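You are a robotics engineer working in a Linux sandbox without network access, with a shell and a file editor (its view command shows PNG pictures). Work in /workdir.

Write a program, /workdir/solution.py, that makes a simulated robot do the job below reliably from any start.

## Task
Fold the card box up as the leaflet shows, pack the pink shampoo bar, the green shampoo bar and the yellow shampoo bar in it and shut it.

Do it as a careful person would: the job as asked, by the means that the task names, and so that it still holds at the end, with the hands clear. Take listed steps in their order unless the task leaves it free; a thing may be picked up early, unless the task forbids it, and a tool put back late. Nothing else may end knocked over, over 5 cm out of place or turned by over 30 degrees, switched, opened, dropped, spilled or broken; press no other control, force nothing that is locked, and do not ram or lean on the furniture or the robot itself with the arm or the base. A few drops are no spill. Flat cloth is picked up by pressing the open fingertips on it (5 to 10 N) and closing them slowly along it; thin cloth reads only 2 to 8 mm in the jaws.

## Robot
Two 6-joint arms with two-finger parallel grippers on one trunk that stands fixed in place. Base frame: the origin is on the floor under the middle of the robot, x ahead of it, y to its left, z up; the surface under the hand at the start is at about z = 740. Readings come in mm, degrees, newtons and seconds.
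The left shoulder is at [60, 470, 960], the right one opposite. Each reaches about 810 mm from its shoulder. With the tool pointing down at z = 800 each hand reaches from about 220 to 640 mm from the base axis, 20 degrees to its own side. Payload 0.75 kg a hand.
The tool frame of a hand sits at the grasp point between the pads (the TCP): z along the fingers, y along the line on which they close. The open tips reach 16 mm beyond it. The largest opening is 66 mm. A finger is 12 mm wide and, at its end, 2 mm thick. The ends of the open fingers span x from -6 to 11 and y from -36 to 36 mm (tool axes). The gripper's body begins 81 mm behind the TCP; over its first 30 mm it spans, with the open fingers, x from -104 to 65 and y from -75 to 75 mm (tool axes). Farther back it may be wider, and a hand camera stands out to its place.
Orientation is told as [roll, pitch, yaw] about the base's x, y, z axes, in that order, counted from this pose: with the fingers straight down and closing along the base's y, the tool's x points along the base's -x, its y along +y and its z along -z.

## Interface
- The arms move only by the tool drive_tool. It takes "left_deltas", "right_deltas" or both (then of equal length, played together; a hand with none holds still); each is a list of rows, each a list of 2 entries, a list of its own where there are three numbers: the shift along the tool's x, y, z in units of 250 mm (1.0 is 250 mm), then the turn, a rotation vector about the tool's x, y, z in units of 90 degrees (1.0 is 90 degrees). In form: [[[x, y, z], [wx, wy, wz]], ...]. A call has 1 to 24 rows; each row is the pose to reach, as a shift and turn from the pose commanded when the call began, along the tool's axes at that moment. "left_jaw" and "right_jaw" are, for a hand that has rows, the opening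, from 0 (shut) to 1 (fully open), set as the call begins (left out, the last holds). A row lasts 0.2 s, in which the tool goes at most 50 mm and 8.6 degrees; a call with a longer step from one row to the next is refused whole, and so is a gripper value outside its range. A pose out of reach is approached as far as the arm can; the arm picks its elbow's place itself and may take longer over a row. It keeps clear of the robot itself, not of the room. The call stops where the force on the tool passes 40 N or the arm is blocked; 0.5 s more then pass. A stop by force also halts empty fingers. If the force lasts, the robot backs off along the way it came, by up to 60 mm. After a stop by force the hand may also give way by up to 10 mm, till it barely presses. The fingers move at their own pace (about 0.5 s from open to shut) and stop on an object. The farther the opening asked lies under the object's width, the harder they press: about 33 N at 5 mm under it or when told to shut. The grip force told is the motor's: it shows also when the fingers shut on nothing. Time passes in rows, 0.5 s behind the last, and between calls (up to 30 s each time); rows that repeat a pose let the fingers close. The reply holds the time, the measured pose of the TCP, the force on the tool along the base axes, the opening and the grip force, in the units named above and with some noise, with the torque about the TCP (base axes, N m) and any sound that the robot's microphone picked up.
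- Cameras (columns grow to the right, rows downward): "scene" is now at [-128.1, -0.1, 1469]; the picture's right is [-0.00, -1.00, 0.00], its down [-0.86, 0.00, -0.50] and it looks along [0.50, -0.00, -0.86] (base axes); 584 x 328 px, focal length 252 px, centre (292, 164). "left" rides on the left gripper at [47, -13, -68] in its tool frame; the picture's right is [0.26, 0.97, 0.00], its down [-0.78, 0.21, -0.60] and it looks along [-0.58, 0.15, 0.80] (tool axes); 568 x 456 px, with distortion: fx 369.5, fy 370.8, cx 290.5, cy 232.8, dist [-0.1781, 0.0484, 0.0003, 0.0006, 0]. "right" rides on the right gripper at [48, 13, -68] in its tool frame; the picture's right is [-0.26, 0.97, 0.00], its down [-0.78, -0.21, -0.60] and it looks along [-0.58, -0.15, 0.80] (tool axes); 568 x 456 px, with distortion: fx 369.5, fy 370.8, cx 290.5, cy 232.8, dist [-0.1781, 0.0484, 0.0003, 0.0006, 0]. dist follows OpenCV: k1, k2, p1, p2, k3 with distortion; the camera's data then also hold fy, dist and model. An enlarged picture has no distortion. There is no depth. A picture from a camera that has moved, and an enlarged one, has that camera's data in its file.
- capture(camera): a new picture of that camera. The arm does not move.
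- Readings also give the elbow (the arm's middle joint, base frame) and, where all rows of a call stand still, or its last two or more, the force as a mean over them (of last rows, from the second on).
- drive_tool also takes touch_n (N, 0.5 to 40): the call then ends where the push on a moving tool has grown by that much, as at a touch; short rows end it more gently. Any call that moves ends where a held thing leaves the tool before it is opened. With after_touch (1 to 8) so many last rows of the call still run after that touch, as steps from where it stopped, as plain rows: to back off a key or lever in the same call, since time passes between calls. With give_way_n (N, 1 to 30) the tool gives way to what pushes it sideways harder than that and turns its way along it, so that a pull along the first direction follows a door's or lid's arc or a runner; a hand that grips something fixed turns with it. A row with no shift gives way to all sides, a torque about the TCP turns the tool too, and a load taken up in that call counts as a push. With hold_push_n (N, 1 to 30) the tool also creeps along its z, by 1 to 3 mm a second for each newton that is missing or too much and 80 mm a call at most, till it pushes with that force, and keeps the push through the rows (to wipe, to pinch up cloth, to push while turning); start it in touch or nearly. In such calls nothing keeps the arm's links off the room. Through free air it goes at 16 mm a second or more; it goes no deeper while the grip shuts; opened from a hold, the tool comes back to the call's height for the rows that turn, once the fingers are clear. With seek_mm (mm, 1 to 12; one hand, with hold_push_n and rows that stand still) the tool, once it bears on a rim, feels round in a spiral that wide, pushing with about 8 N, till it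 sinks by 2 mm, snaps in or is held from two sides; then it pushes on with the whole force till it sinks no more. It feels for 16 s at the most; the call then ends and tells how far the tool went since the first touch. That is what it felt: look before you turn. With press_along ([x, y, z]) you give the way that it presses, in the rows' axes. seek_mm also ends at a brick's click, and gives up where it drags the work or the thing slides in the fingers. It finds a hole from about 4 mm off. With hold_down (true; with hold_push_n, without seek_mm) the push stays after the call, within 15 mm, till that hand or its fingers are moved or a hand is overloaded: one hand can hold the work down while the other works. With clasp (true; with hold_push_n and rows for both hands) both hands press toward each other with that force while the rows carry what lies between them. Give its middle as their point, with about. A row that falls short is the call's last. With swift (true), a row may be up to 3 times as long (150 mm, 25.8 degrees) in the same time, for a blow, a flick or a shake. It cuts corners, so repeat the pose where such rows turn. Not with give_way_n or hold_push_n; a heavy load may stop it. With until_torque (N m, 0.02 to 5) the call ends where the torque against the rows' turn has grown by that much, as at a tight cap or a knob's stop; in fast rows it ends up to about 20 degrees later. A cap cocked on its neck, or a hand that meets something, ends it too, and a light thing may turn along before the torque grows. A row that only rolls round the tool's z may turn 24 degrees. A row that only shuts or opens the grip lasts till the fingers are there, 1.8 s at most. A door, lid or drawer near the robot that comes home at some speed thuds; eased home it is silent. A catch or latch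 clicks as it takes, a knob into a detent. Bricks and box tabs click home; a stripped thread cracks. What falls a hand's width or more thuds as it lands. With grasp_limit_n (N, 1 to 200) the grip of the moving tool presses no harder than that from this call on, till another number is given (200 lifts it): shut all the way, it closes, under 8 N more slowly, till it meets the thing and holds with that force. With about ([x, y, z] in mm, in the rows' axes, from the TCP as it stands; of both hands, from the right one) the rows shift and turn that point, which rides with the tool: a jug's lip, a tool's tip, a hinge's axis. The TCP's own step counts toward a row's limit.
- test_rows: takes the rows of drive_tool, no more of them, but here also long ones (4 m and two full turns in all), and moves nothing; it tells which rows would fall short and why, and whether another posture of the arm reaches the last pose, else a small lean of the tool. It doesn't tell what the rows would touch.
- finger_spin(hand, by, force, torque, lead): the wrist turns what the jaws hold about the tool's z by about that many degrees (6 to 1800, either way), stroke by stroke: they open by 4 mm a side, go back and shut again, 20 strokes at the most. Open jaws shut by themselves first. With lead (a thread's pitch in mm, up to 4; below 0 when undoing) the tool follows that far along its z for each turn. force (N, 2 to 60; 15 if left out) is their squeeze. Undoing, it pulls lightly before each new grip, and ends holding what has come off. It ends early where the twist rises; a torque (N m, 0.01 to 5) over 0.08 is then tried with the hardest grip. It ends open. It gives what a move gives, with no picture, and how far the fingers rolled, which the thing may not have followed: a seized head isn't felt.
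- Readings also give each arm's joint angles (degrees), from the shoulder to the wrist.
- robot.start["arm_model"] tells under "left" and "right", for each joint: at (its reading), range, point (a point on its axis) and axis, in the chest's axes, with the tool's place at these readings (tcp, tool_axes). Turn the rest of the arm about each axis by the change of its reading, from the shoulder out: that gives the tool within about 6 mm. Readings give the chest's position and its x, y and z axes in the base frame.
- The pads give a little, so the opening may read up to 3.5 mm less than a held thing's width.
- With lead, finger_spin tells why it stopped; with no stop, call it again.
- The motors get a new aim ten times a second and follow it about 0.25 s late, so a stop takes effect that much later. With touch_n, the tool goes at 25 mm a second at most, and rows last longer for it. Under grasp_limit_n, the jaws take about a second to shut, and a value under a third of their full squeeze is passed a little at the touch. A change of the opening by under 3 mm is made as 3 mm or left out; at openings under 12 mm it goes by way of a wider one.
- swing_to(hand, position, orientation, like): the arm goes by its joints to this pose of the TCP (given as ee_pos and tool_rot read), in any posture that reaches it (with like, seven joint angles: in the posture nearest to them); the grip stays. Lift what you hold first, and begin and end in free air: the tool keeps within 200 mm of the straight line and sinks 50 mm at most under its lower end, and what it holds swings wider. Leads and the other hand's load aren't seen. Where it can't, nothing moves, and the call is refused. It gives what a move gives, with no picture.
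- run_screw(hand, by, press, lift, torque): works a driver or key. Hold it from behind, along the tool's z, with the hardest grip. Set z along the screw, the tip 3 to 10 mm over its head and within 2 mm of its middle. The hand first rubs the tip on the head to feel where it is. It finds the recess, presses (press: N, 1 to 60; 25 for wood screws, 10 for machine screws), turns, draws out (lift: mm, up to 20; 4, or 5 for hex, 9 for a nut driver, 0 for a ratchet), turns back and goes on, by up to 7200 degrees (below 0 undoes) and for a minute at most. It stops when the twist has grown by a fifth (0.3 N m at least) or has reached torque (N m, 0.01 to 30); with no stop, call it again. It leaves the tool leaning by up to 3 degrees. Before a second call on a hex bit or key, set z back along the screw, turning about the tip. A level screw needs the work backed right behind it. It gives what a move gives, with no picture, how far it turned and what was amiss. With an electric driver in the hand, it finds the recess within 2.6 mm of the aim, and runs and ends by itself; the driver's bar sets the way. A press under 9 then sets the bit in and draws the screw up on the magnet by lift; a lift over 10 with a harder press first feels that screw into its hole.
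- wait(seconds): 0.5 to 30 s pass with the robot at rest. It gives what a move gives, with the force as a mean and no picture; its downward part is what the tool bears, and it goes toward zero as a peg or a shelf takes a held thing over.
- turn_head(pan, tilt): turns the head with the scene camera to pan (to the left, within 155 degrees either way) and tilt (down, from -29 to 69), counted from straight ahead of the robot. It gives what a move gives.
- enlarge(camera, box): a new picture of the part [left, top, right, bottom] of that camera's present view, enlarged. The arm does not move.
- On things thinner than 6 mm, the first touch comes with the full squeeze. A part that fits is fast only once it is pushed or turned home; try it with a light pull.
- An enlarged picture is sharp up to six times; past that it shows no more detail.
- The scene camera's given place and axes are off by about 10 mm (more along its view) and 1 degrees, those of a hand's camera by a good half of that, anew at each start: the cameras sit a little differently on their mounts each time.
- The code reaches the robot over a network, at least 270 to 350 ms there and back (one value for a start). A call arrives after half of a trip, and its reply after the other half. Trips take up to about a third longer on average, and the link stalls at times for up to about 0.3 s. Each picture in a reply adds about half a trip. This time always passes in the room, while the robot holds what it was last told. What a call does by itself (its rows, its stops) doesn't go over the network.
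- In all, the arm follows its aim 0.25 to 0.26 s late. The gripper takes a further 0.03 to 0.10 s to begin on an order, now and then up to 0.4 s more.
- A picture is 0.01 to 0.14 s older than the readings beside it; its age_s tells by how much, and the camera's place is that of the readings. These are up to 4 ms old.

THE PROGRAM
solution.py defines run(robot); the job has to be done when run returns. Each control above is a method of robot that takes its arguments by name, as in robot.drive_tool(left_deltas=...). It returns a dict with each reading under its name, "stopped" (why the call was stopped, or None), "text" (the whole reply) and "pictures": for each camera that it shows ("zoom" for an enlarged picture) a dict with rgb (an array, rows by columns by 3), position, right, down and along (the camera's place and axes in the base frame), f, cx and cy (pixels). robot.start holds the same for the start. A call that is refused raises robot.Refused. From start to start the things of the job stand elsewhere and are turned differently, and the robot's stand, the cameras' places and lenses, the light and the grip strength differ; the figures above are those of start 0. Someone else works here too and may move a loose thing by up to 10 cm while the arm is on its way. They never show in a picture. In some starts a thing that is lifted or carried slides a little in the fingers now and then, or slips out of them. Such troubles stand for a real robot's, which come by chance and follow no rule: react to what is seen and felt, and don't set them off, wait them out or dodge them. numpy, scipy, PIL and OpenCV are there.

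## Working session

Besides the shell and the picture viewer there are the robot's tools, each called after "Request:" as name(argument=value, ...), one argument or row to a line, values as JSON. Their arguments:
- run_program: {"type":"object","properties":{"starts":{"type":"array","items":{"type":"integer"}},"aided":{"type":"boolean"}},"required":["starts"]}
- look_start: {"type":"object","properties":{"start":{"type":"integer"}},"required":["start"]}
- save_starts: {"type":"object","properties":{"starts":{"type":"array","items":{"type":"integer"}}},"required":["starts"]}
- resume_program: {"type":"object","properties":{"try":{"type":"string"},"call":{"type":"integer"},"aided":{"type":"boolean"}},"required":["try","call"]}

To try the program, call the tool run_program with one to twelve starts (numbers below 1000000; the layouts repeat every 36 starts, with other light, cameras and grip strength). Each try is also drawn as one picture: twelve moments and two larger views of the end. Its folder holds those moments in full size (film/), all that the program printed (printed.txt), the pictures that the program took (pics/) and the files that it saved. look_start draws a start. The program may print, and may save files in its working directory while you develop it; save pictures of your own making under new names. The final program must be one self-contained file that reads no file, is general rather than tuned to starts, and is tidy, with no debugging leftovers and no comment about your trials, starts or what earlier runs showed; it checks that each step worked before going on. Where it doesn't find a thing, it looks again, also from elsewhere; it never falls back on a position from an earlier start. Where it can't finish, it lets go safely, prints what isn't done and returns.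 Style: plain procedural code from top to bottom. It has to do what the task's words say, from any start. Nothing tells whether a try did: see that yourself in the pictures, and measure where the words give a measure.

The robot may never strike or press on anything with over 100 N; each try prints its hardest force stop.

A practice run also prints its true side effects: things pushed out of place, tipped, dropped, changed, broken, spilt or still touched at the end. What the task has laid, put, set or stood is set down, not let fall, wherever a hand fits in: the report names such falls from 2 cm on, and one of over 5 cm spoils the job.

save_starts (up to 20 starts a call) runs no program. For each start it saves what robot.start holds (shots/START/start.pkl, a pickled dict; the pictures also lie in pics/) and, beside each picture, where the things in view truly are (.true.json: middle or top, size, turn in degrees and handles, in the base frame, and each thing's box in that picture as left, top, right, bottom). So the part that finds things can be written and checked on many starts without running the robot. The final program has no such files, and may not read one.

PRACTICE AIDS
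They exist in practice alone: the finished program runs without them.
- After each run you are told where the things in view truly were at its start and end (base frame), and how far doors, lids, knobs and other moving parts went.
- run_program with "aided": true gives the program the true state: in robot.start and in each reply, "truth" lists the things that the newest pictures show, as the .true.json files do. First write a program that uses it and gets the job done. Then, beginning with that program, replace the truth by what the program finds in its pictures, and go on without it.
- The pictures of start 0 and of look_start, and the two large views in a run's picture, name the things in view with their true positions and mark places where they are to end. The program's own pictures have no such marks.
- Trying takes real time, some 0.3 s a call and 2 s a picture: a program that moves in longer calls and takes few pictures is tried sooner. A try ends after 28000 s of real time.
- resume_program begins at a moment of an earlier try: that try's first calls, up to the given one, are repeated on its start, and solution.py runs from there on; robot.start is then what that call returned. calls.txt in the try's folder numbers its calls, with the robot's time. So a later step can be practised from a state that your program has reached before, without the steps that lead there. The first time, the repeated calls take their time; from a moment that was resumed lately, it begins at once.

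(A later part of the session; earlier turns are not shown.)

```bash
cd /workdir && cat src/2_sight.py
```

```text
# ---------------------------------------------------------------- the box as hinged panels

CARD = 3.


def mirrored(half):
    return [(-u, v) for u, v in half] + half[::-1]


def list_panels():
    """Each panel's parent, a point on its crease, its outward direction and its flat outline."""
    tabbed = [(93, -123.4), (91, -165.1), (70.5, -165.1), (69, -168.2), (37, -168.2), (35.5, -165.1)]
    panels = {
        'base': (None, (0, 0), (0, 0), mirrored([(96.5, 71.5), (96.5, -71.5)])),
        'front': ('base', (0, -71.5), (0, -1), mirrored([(98, -71.5), (98, -116.6)])),
        'top': ('front', (0, -116.6), (0, -1), mirrored([(94, -116.6), (94, -123.4)])),
        'inner': ('top', (0, -123.4), (0, -1), mirrored(tabbed)),
        'back': ('base', (0, 71.5), (0, 1), mirrored([(96.5, 116.6), (96.5, 71.5)])),
        'lid': ('back', (0, 116.6), (0, 1), mirrored([(92.3, 249.6), (92.3, 116.6)])),
        'flap': ('lid', (0, 249.6), (0, 1), mirrored([(75.4, 286.3), (86.5, 249.6)]))}
    wing = [(92.3, 123.5), (101, 124.5), (112, 133.5), (121.5, 146), (128, 164), (128, 229.6), (92.3, 242.6)]
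    front_ear = [(99.3, -68.2), (99.3, -126), (129.3, -126), (139.8, -106.5), (139.8, -68.2)]
    back_ear = [(139.8, 68.2), (139.8, 100), (129.3, 120.6), (99.3, 120.6), (99.3, 68.2)]
    side = [(96.5, -68.2), (141.5, -68.2), (141.5, 68.2), (96.5, 68.2)]
    for s in (1, -1):
        for name, parent, at, out, outline in (
                ('side', 'base', (96.5, 0), (s, 0), side),
                ('wing', 'lid', (92.3, 190), (s, 0), wing),
                ('front ear', ('side', s), (120, -68.2), (0, -1), front_ear),
                ('back ear', ('side', s), (120, 68.2), (0, 1), back_ear)):
            panels[name, s] = (parent, (s * at[0], at[1]), out, [(s * u, v) for u, v in outline[::s]])
    return {name: (parent, vec(*at, CARD / 2), vec(*out, 0), np.array(outline, float))
            for name, (parent, at, out, outline) in panels.items()}


PANELS = list_panels()
NAMES = list(PANELS)
CUT, CREASE, SLOT = range(3)


def list_marks():
    """Points along all cut edges, creases and slots: place, direction, kind and panel."""
    lines = [(vec(38 * s, -64), vec(68 * s, -64), SLOT, 0) for s in (1, -1)]
    for k, (name, (_, _, _, outline)) in enumerate(PANELS.items()):
        for a, b in zip(outline, np.roll(outline, -1, 0)):
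            hinges = [other for other, (parent, at, out, _) in PANELS.items() if name in (other, parent)
                      and parent and max(abs((end - at[:2]) @ out[:2]) for end in (a, b)) < .1]
            if hinges in ([], [name]) and np.linalg.norm(b - a) > 12:
                lines.append((a, b, CREASE if hinges else CUT, k))
    marks = []
    for a, b, kind, k in lines:
        length = np.linalg.norm(b - a)
        for x in np.linspace(4.5, length - 4.5, int(length / 6)):
            marks.append((*(a + unit(b - a) * x), CARD / 2, *unit(b - a), 0, kind, k))
    marks = np.array(marks)
    return SimpleNamespace(at=marks[:, :3], along=marks[:, 3:6], kind=marks[:, 6], panel=marks[:, 7].astype(int))


def draw_blank():
    """A map of the flat blank, one cell to the mm, that holds each panel's number."""
    cells = np.full((600, 600), -1, np.int32)
    for k, (_, _, _, outline) in enumerate(PANELS.values()):
        cv2.fillPoly(cells, [np.int32((outline + 300) * 16)], k, shift=4)
    return cells


MARKS = list_marks()
BLANK = draw_blank()
box = SimpleNamespace(p=np.zeros(3), yaw=0., angle=dict.fromkeys(NAMES, 0.), unsure={})


def on_box(u, v, z):
    return box.p + rot(UP * box.yaw) @ (u, v, z)


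def along_box(u, v, z=0):
    return rot(UP * box.yaw) @ (u, v, z)


def folded(angle):
    """The rotation and shift that take each panel from the flat blank to its place."""
    turns, shifts = [np.eye(3)], [np.zeros(3)]
    for name, (parent, at, out, _) in list(PANELS.items())[1:]:
        k, R = NAMES.index(parent), rot(vec(out[1], -out[0], 0) * angle[name])
        turns.append(turns[k] @ R)
        shifts.append(shifts[k] + turns[k] @ (at - R @ at))
    return np.array(turns), np.array(shifts)


def placed(frames, panel, points):
    return np.einsum('nij,nj->ni', frames[0][panel], points) + frames[1][panel]


def hanging_on(names):
    """These panels and all that hang on them."""
    moved = set(names)
    for name, (parent, *_) in PANELS.items():
        if parent in moved:
            moved.add(name)
    return moved


def borne_by(names):
    """Which marks move with these panels."""
    return np.isin(MARKS.panel, [NAMES.index(name) for name in hanging_on(names)])


def crossings(frames, eye, points, panel):
    """Whether another panel lies before each point as seen from the eye, and whether one lies behind."""
    before, behind = np.zeros(len(points), bool), np.zeros(len(points), bool)
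    for k, (R, shift) in enumerate(zip(*frames)):
        start, ray = (eye - shift) @ R, (points - eye) @ R
        for face in (0, CARD):
            s = (face - start[2]) / np.where(np.abs(ray[:, 2]) < 1e-6, 1e-6, ray[:, 2])
            cell = np.clip(start[:2] + s[:, None] * ray[:, :2] + 300.5, 0, 599).astype(int)
            hit = (BLANK[cell[:, 1], cell[:, 0]] == k) & (panel != k) & (s > 0)
            before |= hit & (s < 1)
            behind |= hit & (s >= 1)
    return before, behind


# ---------------------------------------------------------------- finding the box in a picture

def camera_of(picture):
    """The pose of the camera as it is told."""
    u, _, v = np.linalg.svd(np.column_stack([picture[key] for key in ('right', 'down', 'along')]))
    return vec(*picture['position']), u @ v


def project(picture, camera, points):
    d = (points - camera[0]) @ camera[1]
    depth = np.maximum(d[..., 2], 1)
    x, y = d[..., 0] / depth, d[..., 1] / depth
    r2 = x * x + y * y
    k1, k2, p1, p2, k3 = picture.get('dist', np.zeros(5))
    scale = 1 + r2 * (k1 + r2 * (k2 + r2 * k3))
    x, y = x * scale + 2 * p1 * x * y + p2 * (r2 + 2 * x * x), y * scale + p1 * (r2 + 2 * y * y) + 2 * p2 * x * y
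    pixels = np.stack([picture['f'] * x + picture['cx'], picture.get('fy', picture['f']) * y + picture['cy']], -1)
    return np.where((r2 < 2.5)[..., None], pixels, -1e4)


def sample(image, pixels):
    flat = np.float32(pixels).reshape(len(pixels), -1, 2)
    values = cv2.remap(image, flat[..., 0], flat[..., 1], cv2.INTER_LINEAR, borderValue=(0, 0, 0, 0))
    return values.reshape(*pixels.shape[:-1], -1)


def rays_of(picture, pixels):
    """The directions, in the camera's axes, in which these pixels look."""
    K = np.array([[picture['f'], 0, picture['cx']], [0, picture.get('fy', picture['f']), picture['cy']], [0, 0, 1]])
    flat = cv2.undistortPoints(np.float64(pixels).reshape(-1, 1, 2), K, vec(*picture.get('dist', np.zeros(5))))
    return np.dstack([flat, np.ones(len(flat))[:, None]]).reshape(*np.shape(pixels)[:-1], 3)


def meets(camera, rays, solid):
    """Which rays meet a convex solid, given as rows (a, b, c, d) for a x + b y + c z <= d."""
    solid = np.array(solid, float)
    closing = rays @ (solid[:, :3] @ camera[1]).T + 1e-9
    distance = (solid[:, 3] - solid[:, :3] @ camera[0]) / closing
    return np.where(closing < 0, distance, 0).max(-1).clip(0) < np.where(closing > 0, distance, 1e9).min(-1)


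def prepare(picture, solids):
    """Add layers to a picture: lightness, brownness, where the robot does not hide things, and hue
    relative to the table.  solids are known parts of the robot, each with the camera's pose in its frame."""
    colour = np.log(cv2.GaussianBlur(np.float32(picture['rgb']), (0, 0), .7) + 4)
    light, warm = colour.mean(2), colour[..., 0] - colour[..., 2]
    bright = np.percentile(light, 80)
    grey = cv2.GaussianBlur(warm, (0, 0), 2) < .62 * np.median(warm[light > bright - .3])
    black = np.uint8((light < bright - .75) & grey | (light < bright - 1.45))
    black = cv2.morphologyEx(black, cv2.MORPH_OPEN, np.ones((11, 11)))
    rows, columns = light.shape
    rays = rays_of(picture, np.dstack(np.meshgrid(np.arange(1.5, columns, 4), np.arange(1.5, rows, 4))))
    for camera, solid in solids:
        black |= cv2.resize(np.uint8(meets(camera, rays, solid)), (columns, rows))
    clear = 1 - cv2.dilate(black, np.ones((7, 7)))
    hue = -np.diff(colour, axis=2)
    hue -= np.median(hue[light > np.percentile(light, 65)], axis=0)
    return {**picture, 'layers': np.dstack([light, warm - .3 * light, np.float32(clear)]), 'hue': hue}


def in_box_frame(camera, p, yaw):
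    R = rot(UP * yaw)
    return (camera[0] - p) @ R, R.T @ camera[1]


def visible_marks(picture, eye, angle, chosen):
    """How the chosen marks should look from a camera in the box frame; hidden ones are left out."""
    frames = folded(angle)
    index = np.flatnonzero(chosen)
    panel, kind = MARKS.panel[index], MARKS.kind[index]
    point = placed(frames, panel, MARKS.at[index])
    along, face = np.einsum('nij,nj->ni', frames[0][panel], MARKS.along[index]), frames[0][panel, :, 2]
    out, view = np.cross(along, face), eye[0] - point
    bend = np.abs([angle[NAMES[k]] for k in panel])
    rounded = (kind == CREASE) & (bend > 25)
    aside = np.cross(along, view)
    aside *= (np.sign((aside * out).sum(1)) / np.linalg.norm(aside, axis=1))[:, None]
    out = np.where(rounded[:, None], aside, out)
    edge_shows = (kind == CUT) & ((out * view).sum(1) > 0)
    face_side = np.sign((face * view).sum(1))
    lift = np.where(edge_shows | rounded | (kind == SLOT), 0, face_side * CARD / 2)
    point = point + face * lift[:, None] + out * rounded[:, None] * CARD / 2
    pixel = project(picture, eye, point)
    step, step_out, step_face = (project(picture, eye, point + d) - pixel for d in (along, out, face))
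    normal = step[:, ::-1] * (1, -1) / (np.linalg.norm(step, axis=1, keepdims=True) + 1e-9)
    normal *= np.where((step_out * normal).sum(1) < 0, -1, 1)[:, None]
    scale = (step_out * normal).sum(1)
    edge = (kind == CUT) | rounded
    band = np.where(edge, edge_shows * CARD * np.abs((step_face * normal).sum(1)), 3 * scale)
    hidden, _ = crossings(frames, eye[0], point + np.where(edge[:, None], out, face), panel)
    outlined = edge & (scale > .3) & ~np.logical_or(*crossings(frames, eye[0], point + 4 * out, panel))
    keep = (~hidden & (pixel > 4).all(1) & (pixel < vec(*picture['rgb'].shape[1::-1]) - 5).all(1)
            & (np.linalg.norm(step, axis=1) > .25)
            & np.where(edge, (band > 1) | outlined, (band > 1) & (bend < 12) & (face_side > 0)))
    fields = dict(index=index, panel=panel, edge=edge, point=point, pixel=pixel, step=step, normal=normal, band=band,
                  open=outlined, fluted=edge_shows & (np.abs(MARKS.along[index, 1]) > .6),
                  flat_point=MARKS.at[index] + lift[:, None] * UP)
    return SimpleNamespace(**{name: values[keep] for name, values in fields.items()})


def evidence(picture, marks, reach):
    """How much each mark looks as it should, at each pixel up to reach across it; nan where hidden.
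    A cut edge shows as a dark line, as a row of flutes, or as a step from brown to the table's colour."""
    across = marks.band[:, None] * vec(-.5, -.2, .2, .5) + vec(-1.5, 0, 0, 1.5)
    across = np.arange(-reach, reach + 1)[None, :, None] + across[:, None, :]
    pixels = (marks.pixel[:, None, None, None] + across[..., None, None] * marks.normal[:, None, None, None]
              + np.linspace(-5, 5, 9)[:, None] * marks.step[:, None, None, None])
    samples = sample(picture['layers'], pixels)
    light, brown, clear = np.moveaxis(samples.mean(3), -1, 0)
    ripple = np.abs(np.diff(samples[..., 0], 2, axis=3)).mean(3)
    dark_line = (np.minimum(light[..., 0], light[..., 3]) - light[..., 1:3].mean(-1)) * np.where(
        marks.edge, np.clip(marks.band - .5, 0, 1) / .2, 1 / .06)[:, None]
    flutes = (ripple[..., 1:3].mean(-1) - np.maximum(ripple[..., 0], ripple[..., 3])) / .04
    fluted = (marks.fluted * np.clip(marks.band - 1.2, 0, 1))[:, None]
    colour_step = np.minimum((brown[..., 0] - brown[..., 3]) / .12, 2) * marks.open[:, None]
    value = (1 - fluted) * dark_line + fluted * (np.minimum(flutes, 3) + .3 * dark_line.clip(0, 1)) + colour_step
    return np.where(clear.min(-1) > .99, value, np.nan)


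def search(picture, camera, reach, yaws, skip=(), cell=2.):
    """The best place of the box near its last one, by sliding its marks over a view from above."""
    n, r = int((340 + reach) / cell), int(reach / cell)
    y, x = np.mgrid[-n:n + 1, -n:n + 1] * cell
    pixels = project(picture, camera, box.p + np.dstack([x, y, np.full_like(x, CARD / 2)]))
    light, brown, clear = cv2.split(picture['layers'])
    lines = cv2.morphologyEx(light, cv2.MORPH_BLACKHAT, np.ones((9, 9)))
    lines, brown, clear = cv2.split(sample(cv2.GaussianBlur(np.dstack([lines, brown, clear]), (0, 0), 1.2), pixels))
    clear = cv2.erode(np.float32(clear > .99), np.ones((5, 5)))
    slope = np.dstack(np.gradient(cv2.GaussianBlur(brown, (0, 0), 1))[::-1])
    slope = cv2.GaussianBlur(slope * (clear / (np.linalg.norm(slope, axis=2) + .015))[..., None], (0, 0), 1)
    lines = clear * lines / (lines + .15)
    lines = 2 * (cv2.GaussianBlur(lines, (0, 0), 1) - cv2.GaussianBlur(lines, (0, 0), 5))
    wide = dict(f=1e3, cx=2e3, cy=2e3, rgb=np.empty((4000, 4000, 0)))
    best = (-np.inf,)
    for yaw in yaws:
        eye, R = in_box_frame(camera, box.p, yaw), rot(UP * yaw)
        marks = visible_marks(wide, eye, box.angle, ~borne_by(skip))
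        rays = [np.c_[(marks.pixel + d - 2e3) / 1e3, np.ones(len(marks.pixel))] @ (R @ eye[1]).T
                for d in (0, marks.step, marks.normal)]
        at, ahead, beside = ((R @ eye[0] + ray * (CARD / 2 - eye[0][2]) / np.minimum(ray[:, 2:], -.01))[:, :2]
                             for ray in rays)
        score = np.zeros((2 * r + 1, 2 * r + 1), np.float32)
        for (i, j), step, out, band, is_open in zip(np.int32(at / cell + n + .5), ahead - at, beside - at,
                                                    marks.band * marks.edge, marks.open):
            if r <= min(i, j) and max(i, j) <= 2 * n - r:
                window = np.s_[j - r:j + r + 1, i - r:i + r + 1]
                normal = unit((step[1], -step[0]))
                if is_open:
                    score -= slope[window] @ np.float32(normal * np.sign(normal @ out))
                if band > 1:
                    score += lines[window]
        j, i = np.unravel_index(score.argmax(), score.shape)
        if score[j, i] > best[0]:
            best = (score[j, i], box.p + vec(i - r, j - r, 0) * cell, yaw)
    return best[1:]


def supports(picture, eye, angle, options):
    """How well the picture bears out the edges of each of several sets of angles.  Edges that belong
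    to the rest of the box count for nothing."""
    chosen = borne_by(options[0])
    rest = visible_marks(picture, eye, angle, ~chosen)
    taken = np.zeros(picture['rgb'].shape[:2], np.uint8)
    strokes = rest.pixel[rest.edge, None] + rest.step[rest.edge, None] * vec(-3, 3)[:, None]
    cv2.polylines(taken, list(np.int32(strokes.round())), False, 1, 4)

    def support(shape):
        marks = visible_marks(picture, eye, {**angle, **shape}, chosen)
        if len(marks.index) == 0:
            return 0
        own = marks.edge & (taken[tuple(np.int32(marks.pixel.round()).T[::-1])] == 0)
        return np.nansum((np.clip(evidence(picture, marks, 1).max(1), 0, 1.5) - .4) * own)

    return np.array([support(shape) for shape in options])


def refine(picture, camera, p, yaw, angle, spread, skip=(), reaches=(8, 5, 3, 3)):
    """Fit the model to the picture's edges.  spread tells how far the box (x, y, yaw), the camera
    (shift, turn) and each crease may be from the values given."""
    free = np.flatnonzero(spread)
    x = np.zeros(len(spread))

    def state(x):
        moved = (camera[0] + x[3:6], rot(x[6:9]) @ camera[1])
        bent = {name: angle[name] + d for name, d in zip(NAMES, x[9:])}
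        return in_box_frame(moved, p + vec(x[0], x[1], 0), yaw + x[2]), bent

    def across(x, marks):
        eye, bent = state(x)
        return (project(picture, eye, placed(folded(bent), marks.panel, marks.flat_point)) * marks.normal).sum(1)

    for reach in reaches:
        marks = visible_marks(picture, *state(x), ~borne_by(skip))
        if len(marks.index) < 15:
            return None
        value = evidence(picture, marks, reach)
        shown = ~np.isnan(value[:, reach - 1:reach + 2]).any(1)
        value = np.pad(value, ((0, 0), (1, 1)), constant_values=np.nan)
        peak = np.nan_to_num(value[:, 1:-1], nan=-9).argmax(1) + 1
        low, top, high = (value[np.arange(len(peak)), peak + d] for d in (-1, 0, 1))
        found = (top > .35) & (low + high < 2 * top)
        shift = np.where(found, peak - 1 - reach + (low - high) / (2 * (low + high) - 4 * top - 1e-9), 0)
        error = -shift
        here = across(x, marks)
        J = np.array([across(x + .05 * np.eye(len(x))[k], marks) - here for k in free]).T / .05
        for _ in range(6):
            weight = found * np.where(marks.edge, 1, .5) / (1 + (error * 4 / reach) ** 2)
            information = J.T @ (J * weight[:, None]) + np.diag(spread[free] ** -2.)
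            change = -np.linalg.solve(information, J.T @ (weight * error) + x[free] / spread[free] ** 2)
            x[free] += change
            error = error + J @ change
    doubt = np.zeros(len(x))
    doubt[free] = np.sqrt(np.diag(np.linalg.inv(information)))
    cut = shown & marks.edge
    matched = cut & found & (np.abs(error) < 1.5)
    return SimpleNamespace(p=p + vec(x[0], x[1], 0), yaw=yaw + x[2], angle=state(x)[1], eye=state(x)[0],
                           doubt=doubt, information=information, marks=marks, error=error,
                           shown=marks.index[cut], matched=marks.index[matched],
                           quality=matched.sum() / (cut.sum() + 8))
```

```bash
cd /workdir && cat src/3_look.py; cat src/dev.py
```

```text
# ---------------------------------------------------------------- looking

LENS = {'left': (vec(47, -13, -68), unit((-.58, .15, .8))), 'right': (vec(48, 13, -68), unit((-.58, -.15, .8)))}
PLATE = [(1, 0, 0, 180), (0, 0, 1, 836), (0, 0, -1, -810)]
OUTLINE = np.array([(u, v, CARD) for *_, outline in PANELS.values() for u, v in outline])
OUTLINE_PANEL = np.array([k for k, (*_, outline) in enumerate(PANELS.values()) for _ in outline])


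def spread(place=(0, 0, 0), camera=(0, 0, 0, 0, 0, 0), creases=0):
    return np.r_[place, camera, 0, np.zeros(len(NAMES) - 1) + creases]


def corners(p, yaw):
    """All corners of the box as it is folded now, were it to stand at this place."""
    return p + placed(folded(box.angle), OUTLINE_PANEL, OUTLINE) @ rot(UP * yaw).T


def scene_picture(points, margin):
    """An enlarged picture from the head that shows these points and a margin round them."""
    around = [points + vec(x, y, 0) * margin for x in (-1, 1) for y in (-1, 1)]
    pixels = project(rig.scene, rig.scene_pose, np.vstack(around))
    size = vec(*rig.scene['rgb'].shape[1::-1])
    half = size / 2 * min(1, (np.ptp(pixels, axis=0) / size).max())
    middle = np.clip((pixels.min(0) + pixels.max(0)) / 2, half, size - half)
    reply = call('enlarge', camera='scene', box=[int(x) for x in np.r_[middle - half, middle + half]])
    return prepare(reply['pictures']['zoom'], [(rig.scene_pose, PLATE)])


def finger(side, opening):
    """A finger's wedge in the tool frame, a little enlarged."""
    return [(0, 0, 1, TIP + 1), (1, 0, .3, 11.5), (-1, 0, .3, 11.5),
            (0, -side, -.1, -opening / 2), (0, side, .45, opening / 2 + 10.5)]


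def hand_picture(hand):
    """A picture from a hand, with the joint readings and the camera's told place on the gripper."""
    picture = call('capture', camera=hand)['pictures'][hand]
    (p, R), (at, facing), arm = read_pose(hand), camera_of(picture), arms[hand]
    picture = {**picture, 'hand': hand, 'joints': read_joints(hand), 'mount': ((at - p) @ R, R.T @ facing)}
    mount = (picture['mount'][0] + arm.mount[:3], rot(arm.mount[3:]) @ picture['mount'][1])
    return prepare(picture, [(hand_camera(picture, arm.offset, arm.mount), PLATE)]
                   + [(mount, finger(side, width(hand))) for side in (1, -1)])


def hand_camera(picture, offset, mount):
    p, R = forward(picture['hand'], picture['joints'] + offset)[:2]
    at, facing = picture['mount']
    return p + R @ (at + mount[:3]), R @ rot(mount[3:]) @ facing


def view_of(hand, target, R, distance):
    """The pose from which the hand's camera looks straight at a target."""
    at, along = LENS[hand]
    return target - R @ (at + along * distance), R


def find_blank():
    """Find the flat blank anywhere before the robot, from the head alone."""
    for pan, tilt in ((0, 58), (-15, 52), (15, 64)):
        call('turn_head', pan=pan, tilt=tilt)
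        rig.scene = call('capture', camera='scene')['pictures']['scene']
        rig.scene_pose = camera_of(rig.scene)
        box.p = vec(380, -130, TABLE)
        picture = scene_picture(box.p + np.array([(0, 250, 0), (0, -300, 0)]), 260)
        box.p, box.yaw = search(picture, rig.scene_pose, 260, np.arange(0, 360, 3.), cell=4.)
        fit = blank_from_head()
        if fit:
            return fit
    raise Trouble('the blank was not found')


def blank_from_head():
    """Fit the flat blank and the head's camera to each other."""
    picture = scene_picture(corners(box.p, box.yaw), 25)
    places = [search(picture, rig.scene_pose, 24, box.yaw + np.arange(-4, 4.1)), (box.p, box.yaw)]
    fits = [refine(picture, rig.scene_pose, *place, box.angle, spread((30, 30, 3), (15, 15, 15, 1, 1, 1)))
            for place in places]
    fit = max(filter(None, fits), key=lambda fit: fit.quality, default=None)
    if not fit or fit.quality < .55:
        return None
    box.p, box.yaw = fit.p, fit.yaw
    place_head(fit)
    return fit


def place_head(fit):
    R = rot(UP * box.yaw)
    rig.scene_pose = (box.p + R @ fit.eye[0], R @ fit.eye[1])


def calibration_views(hand, count=11):
    """Safe and well spread poses from which the hand's camera sees the blank."""
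    chance, views = np.random.default_rng(0), []
    for _ in range(20000):
        target = on_box(chance.uniform(-80, 80), chance.uniform(-110, 200), 0)
        tipped = rot(rot(UP * chance.uniform(0, 360)) @ (chance.uniform(0, 45), 0, 0))
        p, R = view_of(hand, target, tipped @ rot(UP * chance.uniform(0, 360)) @ DOWN, chance.uniform(190, 270))
        if (R @ LENS[hand][1])[2] < -.72 and p[2] > TABLE + 100 and 280 < p[0] < 480 and leeway(hand, p, R) > 10:
            q = inverse(hand, p, R)
            if q[2] > 25 and abs(q[3]) < 80 and q[4] > 25 and abs(q[5]) < 150:
                views.append((q[5], (p, R)))
        if len(views) == count:
            break
    return [view for _, view in sorted(views, key=lambda view: view[0])]


def sighting(picture, reach):
    """Where a hand's camera stood relative to the blank, and the weight of that measurement."""
    arm = arms[picture['hand']]
    camera = hand_camera(picture, arm.offset, arm.mount)
    p, yaw = search(picture, camera, reach, box.yaw + np.linspace(-1, 1, 11) * reach / 6)
    fit = refine(picture, in_box_frame(camera, p, yaw), np.zeros(3), 0, box.angle,
                 spread(camera=(30, 30, 30, 6, 6, 6)), reaches=(14, 10, 6, 4, 3, 3))
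    if not fit or fit.quality < .55:
        return None
    doubt = np.linalg.inv(fit.information) + np.diag([.4, .4, .4, .01, .01, .01])
    return picture, fit.eye, np.linalg.cholesky(np.linalg.inv(doubt)).T


def fit_arms(sightings):
    """The joint offsets, camera mounts and place of the blank that explain all sightings."""
    usual = np.r_[np.tile([3] * 6 + [5] * 3 + [.8] * 3, 2), 40, 40, 4]

    def misfit(x):
        errors = [x / usual]
        for picture, eye, weight in sightings:
            own = x[:24].reshape(2, 2, 6)[HANDS.index(picture['hand'])]
            at, facing = in_box_frame(hand_camera(picture, *own), box.p + vec(*x[24:26], 0), box.yaw + x[26])
            errors.append(weight @ np.r_[at - eye[0], rotvec(facing @ eye[1].T)])
        return np.concatenate(errors)

    x = np.zeros(27)
    for loss in ('soft_l1', 'cauchy'):
        x = least_squares(misfit, x, loss=loss, f_scale=2.5, x_scale=usual, max_nfev=25).x
    for hand, own in zip(HANDS, x[:24].reshape(2, 2, 6)):
        arms[hand].offset, arms[hand].mount = own
    errors = np.linalg.norm(misfit(x)[27:].reshape(-1, 6), axis=1)
    box.p, box.yaw = box.p + vec(*x[24:26], 0), box.yaw + x[26]
    return errors


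def calibrate():
    """Measure both arms and all three cameras against the flat blank."""
    for _ in range(3):
        before = find_blank()
        pictures = []
        for hand in HANDS:
            for view in calibration_views(hand):
                travel(hand, view, hold=1)
                pictures.append(hand_picture(hand))
            park(hand)
        after = blank_from_head()
        if not after or np.linalg.norm(after.eye[1].T @ after.eye[0] - before.eye[1].T @ before.eye[0]) > 6:
            continue
        for reach in (60, 20):
            sightings = list(filter(None, (sighting(picture, reach) for picture in pictures)))
            errors = fit_arms(sightings)
        good = [picture['hand'] for (picture, _, _), error in zip(sightings, errors) if error < 8]
        for hand in HANDS:
            restart(hand, arms[hand].sent)
        if min(good.count(hand) for hand in HANDS) >= 6:
            place_head(after)
            return
    raise Trouble('the arms could not be measured against the blank')


def expect(options):
    """Note that some creases may have turned, to one of these sets of angles."""
    box.unsure = {names: guess for names, guess in box.unsure.items() if not set(names) & set(options[0])}
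    box.unsure[tuple(options[0])] = SimpleNamespace(options=options, scores=0, doubt=np.inf)


def sweep(name, low, high):
    return [{name: angle} for angle in np.arange(low, high + 1., 2)]


def doubted():
    return [name for names in box.unsure for name in names]


def observe(picture, camera, places, place_spread, camera_spread):
    """Update the box from a picture, if it shows it well.  What several pictures show of a doubted
    crease adds up, and its angle is taken from the one that shows it best."""
    bent = hanging_on(doubted() + [name for name in NAMES if abs(box.angle[name]) > 5])
    loose = np.array([name in bent for name in NAMES[1:]])
    fits = [refine(picture, camera, *place, box.angle, spread(place_spread, camera_spread, 1.5 * loose), doubted())
            for place in places]
    fit = max(filter(None, fits), key=lambda fit: fit.quality, default=None)
    if not fit or fit.quality < .45:
        return False
    angle, scores = dict(fit.angle), {}
    for names, guess in sorted(box.unsure.items(), key=lambda item: NAMES.index(item[0][0])):
        scores[names] = guess.scores + supports(picture, fit.eye, angle, guess.options)
        angle.update(guess.options[scores[names].argmax()])
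    fit = refine(picture, camera, fit.p, fit.yaw, angle, spread(place_spread, camera_spread, 3 * loose), (), (4, 3, 3))
    if not fit or fit.doubt[:2].max() > 2:
        return False
    box.p, box.yaw = fit.p, fit.yaw
    for names, guess in list(box.unsure.items()):
        doubt, guess.scores = fit.doubt[9 + NAMES.index(names[0])], scores[names]
        if doubt < guess.doubt or abs(angle[names[0]] - box.angle[names[0]]) > 8:
            box.angle.update({name: fit.angle[name] for name in names})
            guess.doubt = doubt
        totals = np.array([list(shape.values()) for shape in guess.options]).cumsum(1)[:, [0, -1]]
        rivals = np.abs(totals - totals[guess.scores.argmax()]).max(1) > 14
        if guess.scores.max() > guess.scores[rivals].max(initial=0) + 2 and guess.doubt < 1.2:
            del box.unsure[names]
    return True


def glance(hand, target, R, distance):
    return look_from(hand, view_of(hand, target, R, distance)[0], R)


def look_from(hand, p, R):
    """A picture from a hand, and its camera; from higher up or nearer the shoulder if need be."""
    p = vec(*p[:2], max(p[2], TABLE + 105))
    inward = unit((SHOULDER[hand] - p) * (1, 1, 0))
    views = [(p + inward * back + (out, 0, 0), R) for back in range(0, 121, 20) for out in (0, 40)]
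    travel(hand, next((view for view in views if comfortable(hand, *view)), views[0]), jaw=OPEN, hold=1)
    return look_now(hand)


def look_now(hand):
    picture = hand_picture(hand)
    return picture, hand_camera(picture, arms[hand].offset, arms[hand].mount)


def seen_from_head(reach, turn):
    picture = scene_picture(corners(box.p, box.yaw), reach)
    yaws = box.yaw + np.arange(-turn, turn + 1, 2.)
    places = [search(picture, rig.scene_pose, reach, yaws, skip) for skip in {(), tuple(doubted())}]
    return observe(picture, rig.scene_pose, places + [(box.p, box.yaw)], (8, 8, 3), (.5, .5, .5, .02, .02, .02))


def seen_from_hand(hand, target, R):
    return observe(*glance(hand, on_box(*target), R, 270), [(box.p, box.yaw)], (2.5, 2.5, 1), (.01, .01, 1.5, .3, .3, .01))


def look(*views):
    """Find the box from the head, farther afield if it is not where it was.  Creases that the head
    cannot make out are looked at with the right hand: from these views first, then from others."""
    park('right')
    if not (seen_from_head(20, 8) or seen_from_head(130, 30) or seen_from_head(160, 120)):
        raise Trouble('the box is not seen as it should be')
    for target, R in views or [((0, 0, 20), rot(UP * turn) @ DOWN) for turn in (90, 10)]:
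        if box.unsure:
            seen_from_hand('right', target, R)
    box.unsure = {}
    park('right')


# ================= development only
import pickle, copy, base64, zlib, traceback
np.set_printoptions(precision=1,suppress=True,linewidth=200)
D=SimpleNamespace(n=0,log=[],T={},fresh={},bars=[],out=[],cheat=False,resume=None,last=99,tries=3)
TN={'front':'front wall','top':'wall top','inner':'inner wall','back':'back wall','lid':'lid','flap':'lid flap'}
SN={'front':'F','top':'T','inner':'I','back':'B','lid':'L','flap':'P'}
for _s,_n in ((1,'right'),(-1,'left')):
    TN.update({('side',_s):_n+' side',('wing',_s):_n+' lid wing',('front ear',_s):_n+' front ear',('back ear',_s):_n+' back ear'})
    SN.update({(k,_s):v+'+-'[_s<0] for k,v in (('side','s'),('wing','w'),('front ear','f'),('back ear','b'))})
def dp(*a): D.out.append('%3d %4.0fs '%(D.n,rig.reading.get('t',0))+' '.join(('%.1f'%x if isinstance(x,float) else str(x)) for x in a))
def _truth(r):
    if r.get('truth'):
        D.fresh={t['name'].replace('card box ',''):t for t in r['truth']}; D.T.update(D.fresh)
        D.bars=[t for t in r['truth'] if t['name']=='shampoo bar']
def _state(): return copy.deepcopy(dict(box=vars(box),arms={h:vars(a) for h,a in arms.items()},scene_pose=rig.scene_pose,job=vars(job),rig={k:v for k,v in vars(rig).items() if k not in('robot','reading','scene')},
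    scene=rig.scene and {k:(v.shape if k=='rgb' else v) for k,v in rig.scene.items()}))
def _reading(): return {k:v for k,v in rig.reading.items() if k not in('pictures','text','truth','arm_model')}
_call=call
def call(control,**a):
    D.n+=1
    try: r=_call(control,**a)
    except Trouble as e:
        D.n-=1; dp('REFUSED',str(e)[:150]); raise
    _truth(r)
    if r.get('stopped'): dp('   STOP',r['stopped'][:110])
    for l in r['text'].splitlines():
        if 'heard' in l: dp('   SOUND',l[:80])
    if control in('capture','enlarge'):
        D.log.append(dict(kind='pic',n=D.n,cam=a['camera'] if control=='capture' else 'zoom',state=_state(),T=copy.deepcopy(D.T),fresh=list(D.fresh),bars=D.bars,reading=_reading()))
    return r
_drive=drive
def drive(hand,path,**k):
    _drive(hand,path,**k); a=arms[hand]
    fr=traceback.extract_stack(limit=6)[:-1]; who=next((f'{f.name}:{f.lineno}' for f in fr[::-1] if f.name not in('go','drive','grip','rise','press','travel','park')),'')
    D.log.append(dict(kind='move',n=D.n,who=who,hand=hand,sent=a.sent,aim=a.aim,q=a.q,way=a.way,read=read_joints(hand),offset=a.offset,push=path[-1][2] if len(path[-1])>2 else k.get('push',NO_PUSH),w=width(hand),f=rig.reading[hand+'_finger_force'],F=rig.reading[hand+'_contact_force'],t=rig.reading['t'],now={n:t.get('now') for n,t in D.fresh.items() if 'now' in t},box=D.T.get('card box'),bars=D.bars,est=(box.p,box.yaw),jaw=k.get('jaw')))
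def tnow(n): return D.fresh.get(TN[n],{}).get('now',np.nan)
_observe=observe
def observe(picture,*a):
    D.log[-1]['observe']=copy.deepcopy(a); doubted=[n for o in box.unsure for n in o]
    ok=_observe(picture,*a); b=D.T.get('card box'); left=[n for o in box.unsure for n in o]
    s='OBS %s %s'%(picture.get('hand','head'),'ok' if ok else 'FAIL')
    if b:
        e=(box.p-b['centre'])@rot(UP*box.yaw); s+=' %.0f %.0f %.1f at %d,%d,%d'%(e[0],e[1],wrap(box.yaw-b['yaw']),*b['centre'][:2],b['yaw']%360)
        for n in NAMES[1:]:
            t=tnow(n)
            if n in doubted or abs(t-box.angle[n])>4: s+=' %s %.0f/%.0f'%(SN[n],box.angle[n],t)+'?'*(n in left)
        if D.cheat:
            for n in NAMES[1:]:
                if abs(tnow(n)-box.angle[n])>6 and n not in left: box.angle[n]=tnow(n); s+=' CHEAT'+SN[n]
            if ok and np.hypot(*e[:2])>12: box.p,box.yaw=vec(*b['centre'][:2],TABLE),b['yaw']; ok=True; s+=' CHEAT'
    else: s+=' at %d,%d,%d'%(*box.p[:2],box.yaw%360)+''.join(' %s %.0f'%(SN[n],box.angle[n])+'?'*(n in left) for n in doubted)
    dp(s); return ok
_find_bar=find_bar
def find_bar(picture,camera,colour,foot=None):
    D.log[-1].setdefault('find',[]).append((camera,colour,foot)); b=_find_bar(picture,camera,colour,foot)
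    s='BAR %s %s'%(picture.get('hand','head'),colour)
    if b:
        s+=' at %d,%d,%d e%.1f'%(*b.p,b.error)
        if D.bars: t=min(D.bars,key=lambda t:np.linalg.norm(b.p-t['centre'])); s+=' off %s %.0f tilt %s'%((b.p+11*UP-t['centre']).round(),(b.yaw-t['yaw']+45)%90-45,t.get('tilt'))
    dp(s); return b
_cif=colour_in_fingers
def colour_in_fingers(view,colour):
    m=_cif(view,colour)
    if traceback.extract_stack(limit=2)[0].name=='check_hold': dp('HOLD %.2f of %d, now %d'%(m[D.seen].sum()/max(1,D.seen.sum()),D.seen.sum(),m.sum()))
    else: D.seen=m
    return m
def _mark(name):
    f=globals()[name]
    def g(*a,**k):
        dp('>',name,*[x for x in a if isinstance(x,(int,float,str)) or isinstance(x,tuple) and isinstance(x[0],str)]+[x for x in a if isinstance(x,np.ndarray) and x.shape==(3,)]); return f(*a,**k)
    globals()[name]=g
for _n in 'drag carry turn_ear stand_front_wall roll_over pin_front take_bar place_bar put_back let_go'.split(): _mark(_n)
def _wrap(k,what,step):
    def g():
        D.log.append(dict(kind='step',k=k,n=D.n,state=_state(),reading=_reading(),T=copy.deepcopy(D.T))); dp('==== STEP',k,what)
        try: step()
        except Trouble as e:
            dp('TROUBLE',e,[f'{f.name}:{f.lineno}' for f in traceback.extract_tb(e.__traceback__)[1:]]); D.tries-=1
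            if D.tries<=0: raise SystemExit
            raise
    return what,g
_run=run; _S=list(STEPS)
def run(robot):
    _truth(robot.start); first=0
    if D.resume:
        e=pickle.loads(zlib.decompress(base64.b64decode(D.resume))); st=e['state']; first,D.n=e['k'],e['n']
        vars(box).update(st['box']); vars(job).update(st['job']); vars(rig).update(st['rig'])
        rig.scene={k:(np.zeros(v,np.uint8) if k=='rgb' else v) for k,v in st['scene'].items()}
        for h in HANDS: vars(arms[h]).update(st['arms'][h])
        robot.start.update({k:v for k,v in e['reading'].items() if k not in robot.start}); D.T={**e['T'],**D.T}
    STEPS[:]=[_wrap(k,*s) for k,s in enumerate(STEPS)][first:D.last+1]
    try: _run(robot)
    except SystemExit: print('gave up (dev)')
    except Exception: dp(traceback.format_exc()[-900:]); print('EXCEPTION',traceback.format_exc()[-300:])
    finally:
        D.log.append(dict(kind='step',k=min(D.last,len(_S)-1)+1,n=D.n,state=_state(),reading=_reading(),T=copy.deepcopy(D.T)))
        dp('END',' '.join('%s %.0f'%(SN[n],D.T.get(TN[n],{}).get('now',np.nan)) for n in NAMES[1:]))
        pickle.dump(D.log,open('log.pkl','wb')); open('dbg.txt','w').write('\n'.join(D.out)+'\n')
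```

```bash
cd /workdir && cat vt.py; cat v1.py; cat ed.py
```

```text
"dev helpers: load the source parts into one namespace, load pictures, draw fits"
import json,pickle,glob,sys,time,os,re
import numpy as np
from PIL import Image
_src=''.join(open(f).read() for f in sorted(glob.glob('/workdir/src/[0-9]_*.py')))
exec(compile(_src,'src','exec'),globals())
warnings.simplefilter('ignore'); np.set_printoptions(precision=1,suppress=True,linewidth=200)
def load(f):
    p=json.load(open(f.replace('.png','.json'))); p={k:(np.array(v) if isinstance(v,list) else v) for k,v in p.items()}
    p['rgb']=np.array(Image.open(f).convert('RGB')); return p
def draw(p,fit=None,eye=None,angle=None,k=1):
    im=cv2.resize(p['rgb'],None,fx=k,fy=k,interpolation=cv2.INTER_CUBIC); im=np.uint8(np.clip(im*(190/np.percentile(im,97)),0,255))
    m=fit.marks if fit else visible_marks(p,eye,angle,MARKS.kind>=0)
    for i,q in enumerate(m.pixel):
        c=(0,0,255) if not fit else (0,255,0) if m.index[i] in fit.matched else (255,0,0) if m.index[i] in fit.shown else (0,120,255)
        cv2.circle(im,(int((q[0]+.5)*k*16-8),int((q[1]+.5)*k*16-8)),16,c,-1,cv2.LINE_AA,4)
    return im
def sheet(ims,cols=3,out='/workdir/m.png',labels=None):
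    h=max(i.shape[0] for i in ims); w=max(i.shape[1] for i in ims); W=np.zeros((h*((len(ims)+cols-1)//cols),w*cols,3),np.uint8)
    for k,i in enumerate(ims):
        i=np.ascontiguousarray(i)
        if labels: cv2.putText(i,str(labels[k]),(4,14),0,.5,(0,255,255),1,cv2.LINE_AA)
        W[h*(k//cols):h*(k//cols)+i.shape[0],w*(k%cols):w*(k%cols)+i.shape[1]]=i
    Image.fromarray(W).save(out)
TN={'front':'front wall','top':'wall top','inner':'inner wall','back':'back wall','lid':'lid','flap':'lid flap'}
for s,n in ((1,'right'),(-1,'left')):
    TN.update({('side',s):n+' side',('wing',s):n+' lid wing',('front ear',s):n+' front ear',('back ear',s):n+' back ear'})
import copy
def runlog(run):
    L=pickle.load(open(f'/workdir/runs/{run}/log.pkl','rb')); F=sorted((f for f in glob.glob(f'/workdir/runs/{run}/pics/*.png') if '/000_' not in f),key=lambda f:int(os.path.basename(f).split('_')[0]))
    P=[e for e in L if e['kind']=='pic']
    for e,f in zip(P[::-1],F[::-1]): e['file']=f; assert e['cam'] in f
    return L
def restore(st):
    vars(box).update(copy.deepcopy(st['box'])); rig.scene_pose=st['scene_pose']
    for h in HANDS: vars(arms[h]).update(copy.deepcopy(st['arms'][h]))
def picof(run,e):
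    global call
    rig.reading=e['reading']; p=load(e['file'])
    if e['cam'] in HANDS:
        call=lambda *a,**k:{'pictures':{e['cam']:p}}; return hand_picture(e['cam'])
    return prepare(p,[(rig.scene_pose,PLATE)])
def true_state(e):
    b=e['T']['card box']; return vec(*b['centre'][:2],TABLE),b['yaw'],{n:(e['T'].get(TN[n],{}).get('now',0) if n!='base' else 0) for n in NAMES}
def reobserve(run,e):
    "repeat an observation; returns picture, ok, last fit"
    global refine
    restore(e['state']); q=picof(run,e); fits=[]; r=refine
    def refine(*a,**k):
        f=r(*a,**k); fits.append(f); return f
    try: ok=observe(q,*e['observe'])
    finally: refine=r
    return q,ok,fits
"v1.py RUN:n ..: repeat observations (true angles for the sure creases) and draw the fits"
from vt import *
ims=[]; lab=[]
for a in sys.argv[1:]:
    r,n=a.split(':'); run=os.path.basename(glob.glob(f'runs/{r}*')[0]); e=[e for e in runlog(run) if e['kind']=='pic' and e['n']==int(n)][0]
    if 'card box' in e['T']:
        st=e['state']['box']; ang=true_state(e)[2]
        st['angle'].update({n:ang[n] for n in NAMES[1:] if TN[n] in e['fresh'] and not any(n in o for o in st['unsure'])})
    q,ok,fits=reobserve(run,e); f=fits[-1]
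    ims.append(draw(q,f) if f else q['rgb']); lab.append('%s %s q%.2f'%(a,ok,f.quality if f else 0))
sheet(ims,3,labels=lab)
def edit(f,*pairs):
    "pairs: (old,new) or (from,upto,new)"
    s=open('/workdir/src/'+f).read()
    for p in pairs:
        if len(p)==3:
            assert s.count(p[0])==1,(f,p[0],s.count(p[0]))
            a=s.index(p[0]); b=s.index(p[1],a) if p[1] else len(s); s=s[:a]+p[2]+s[b:]
        else:
            assert s.count(p[0])==1,(f,p[0],s.count(p[0])); s=s.replace(*p)
    open('/workdir/src/'+f,'w').write(s)
```

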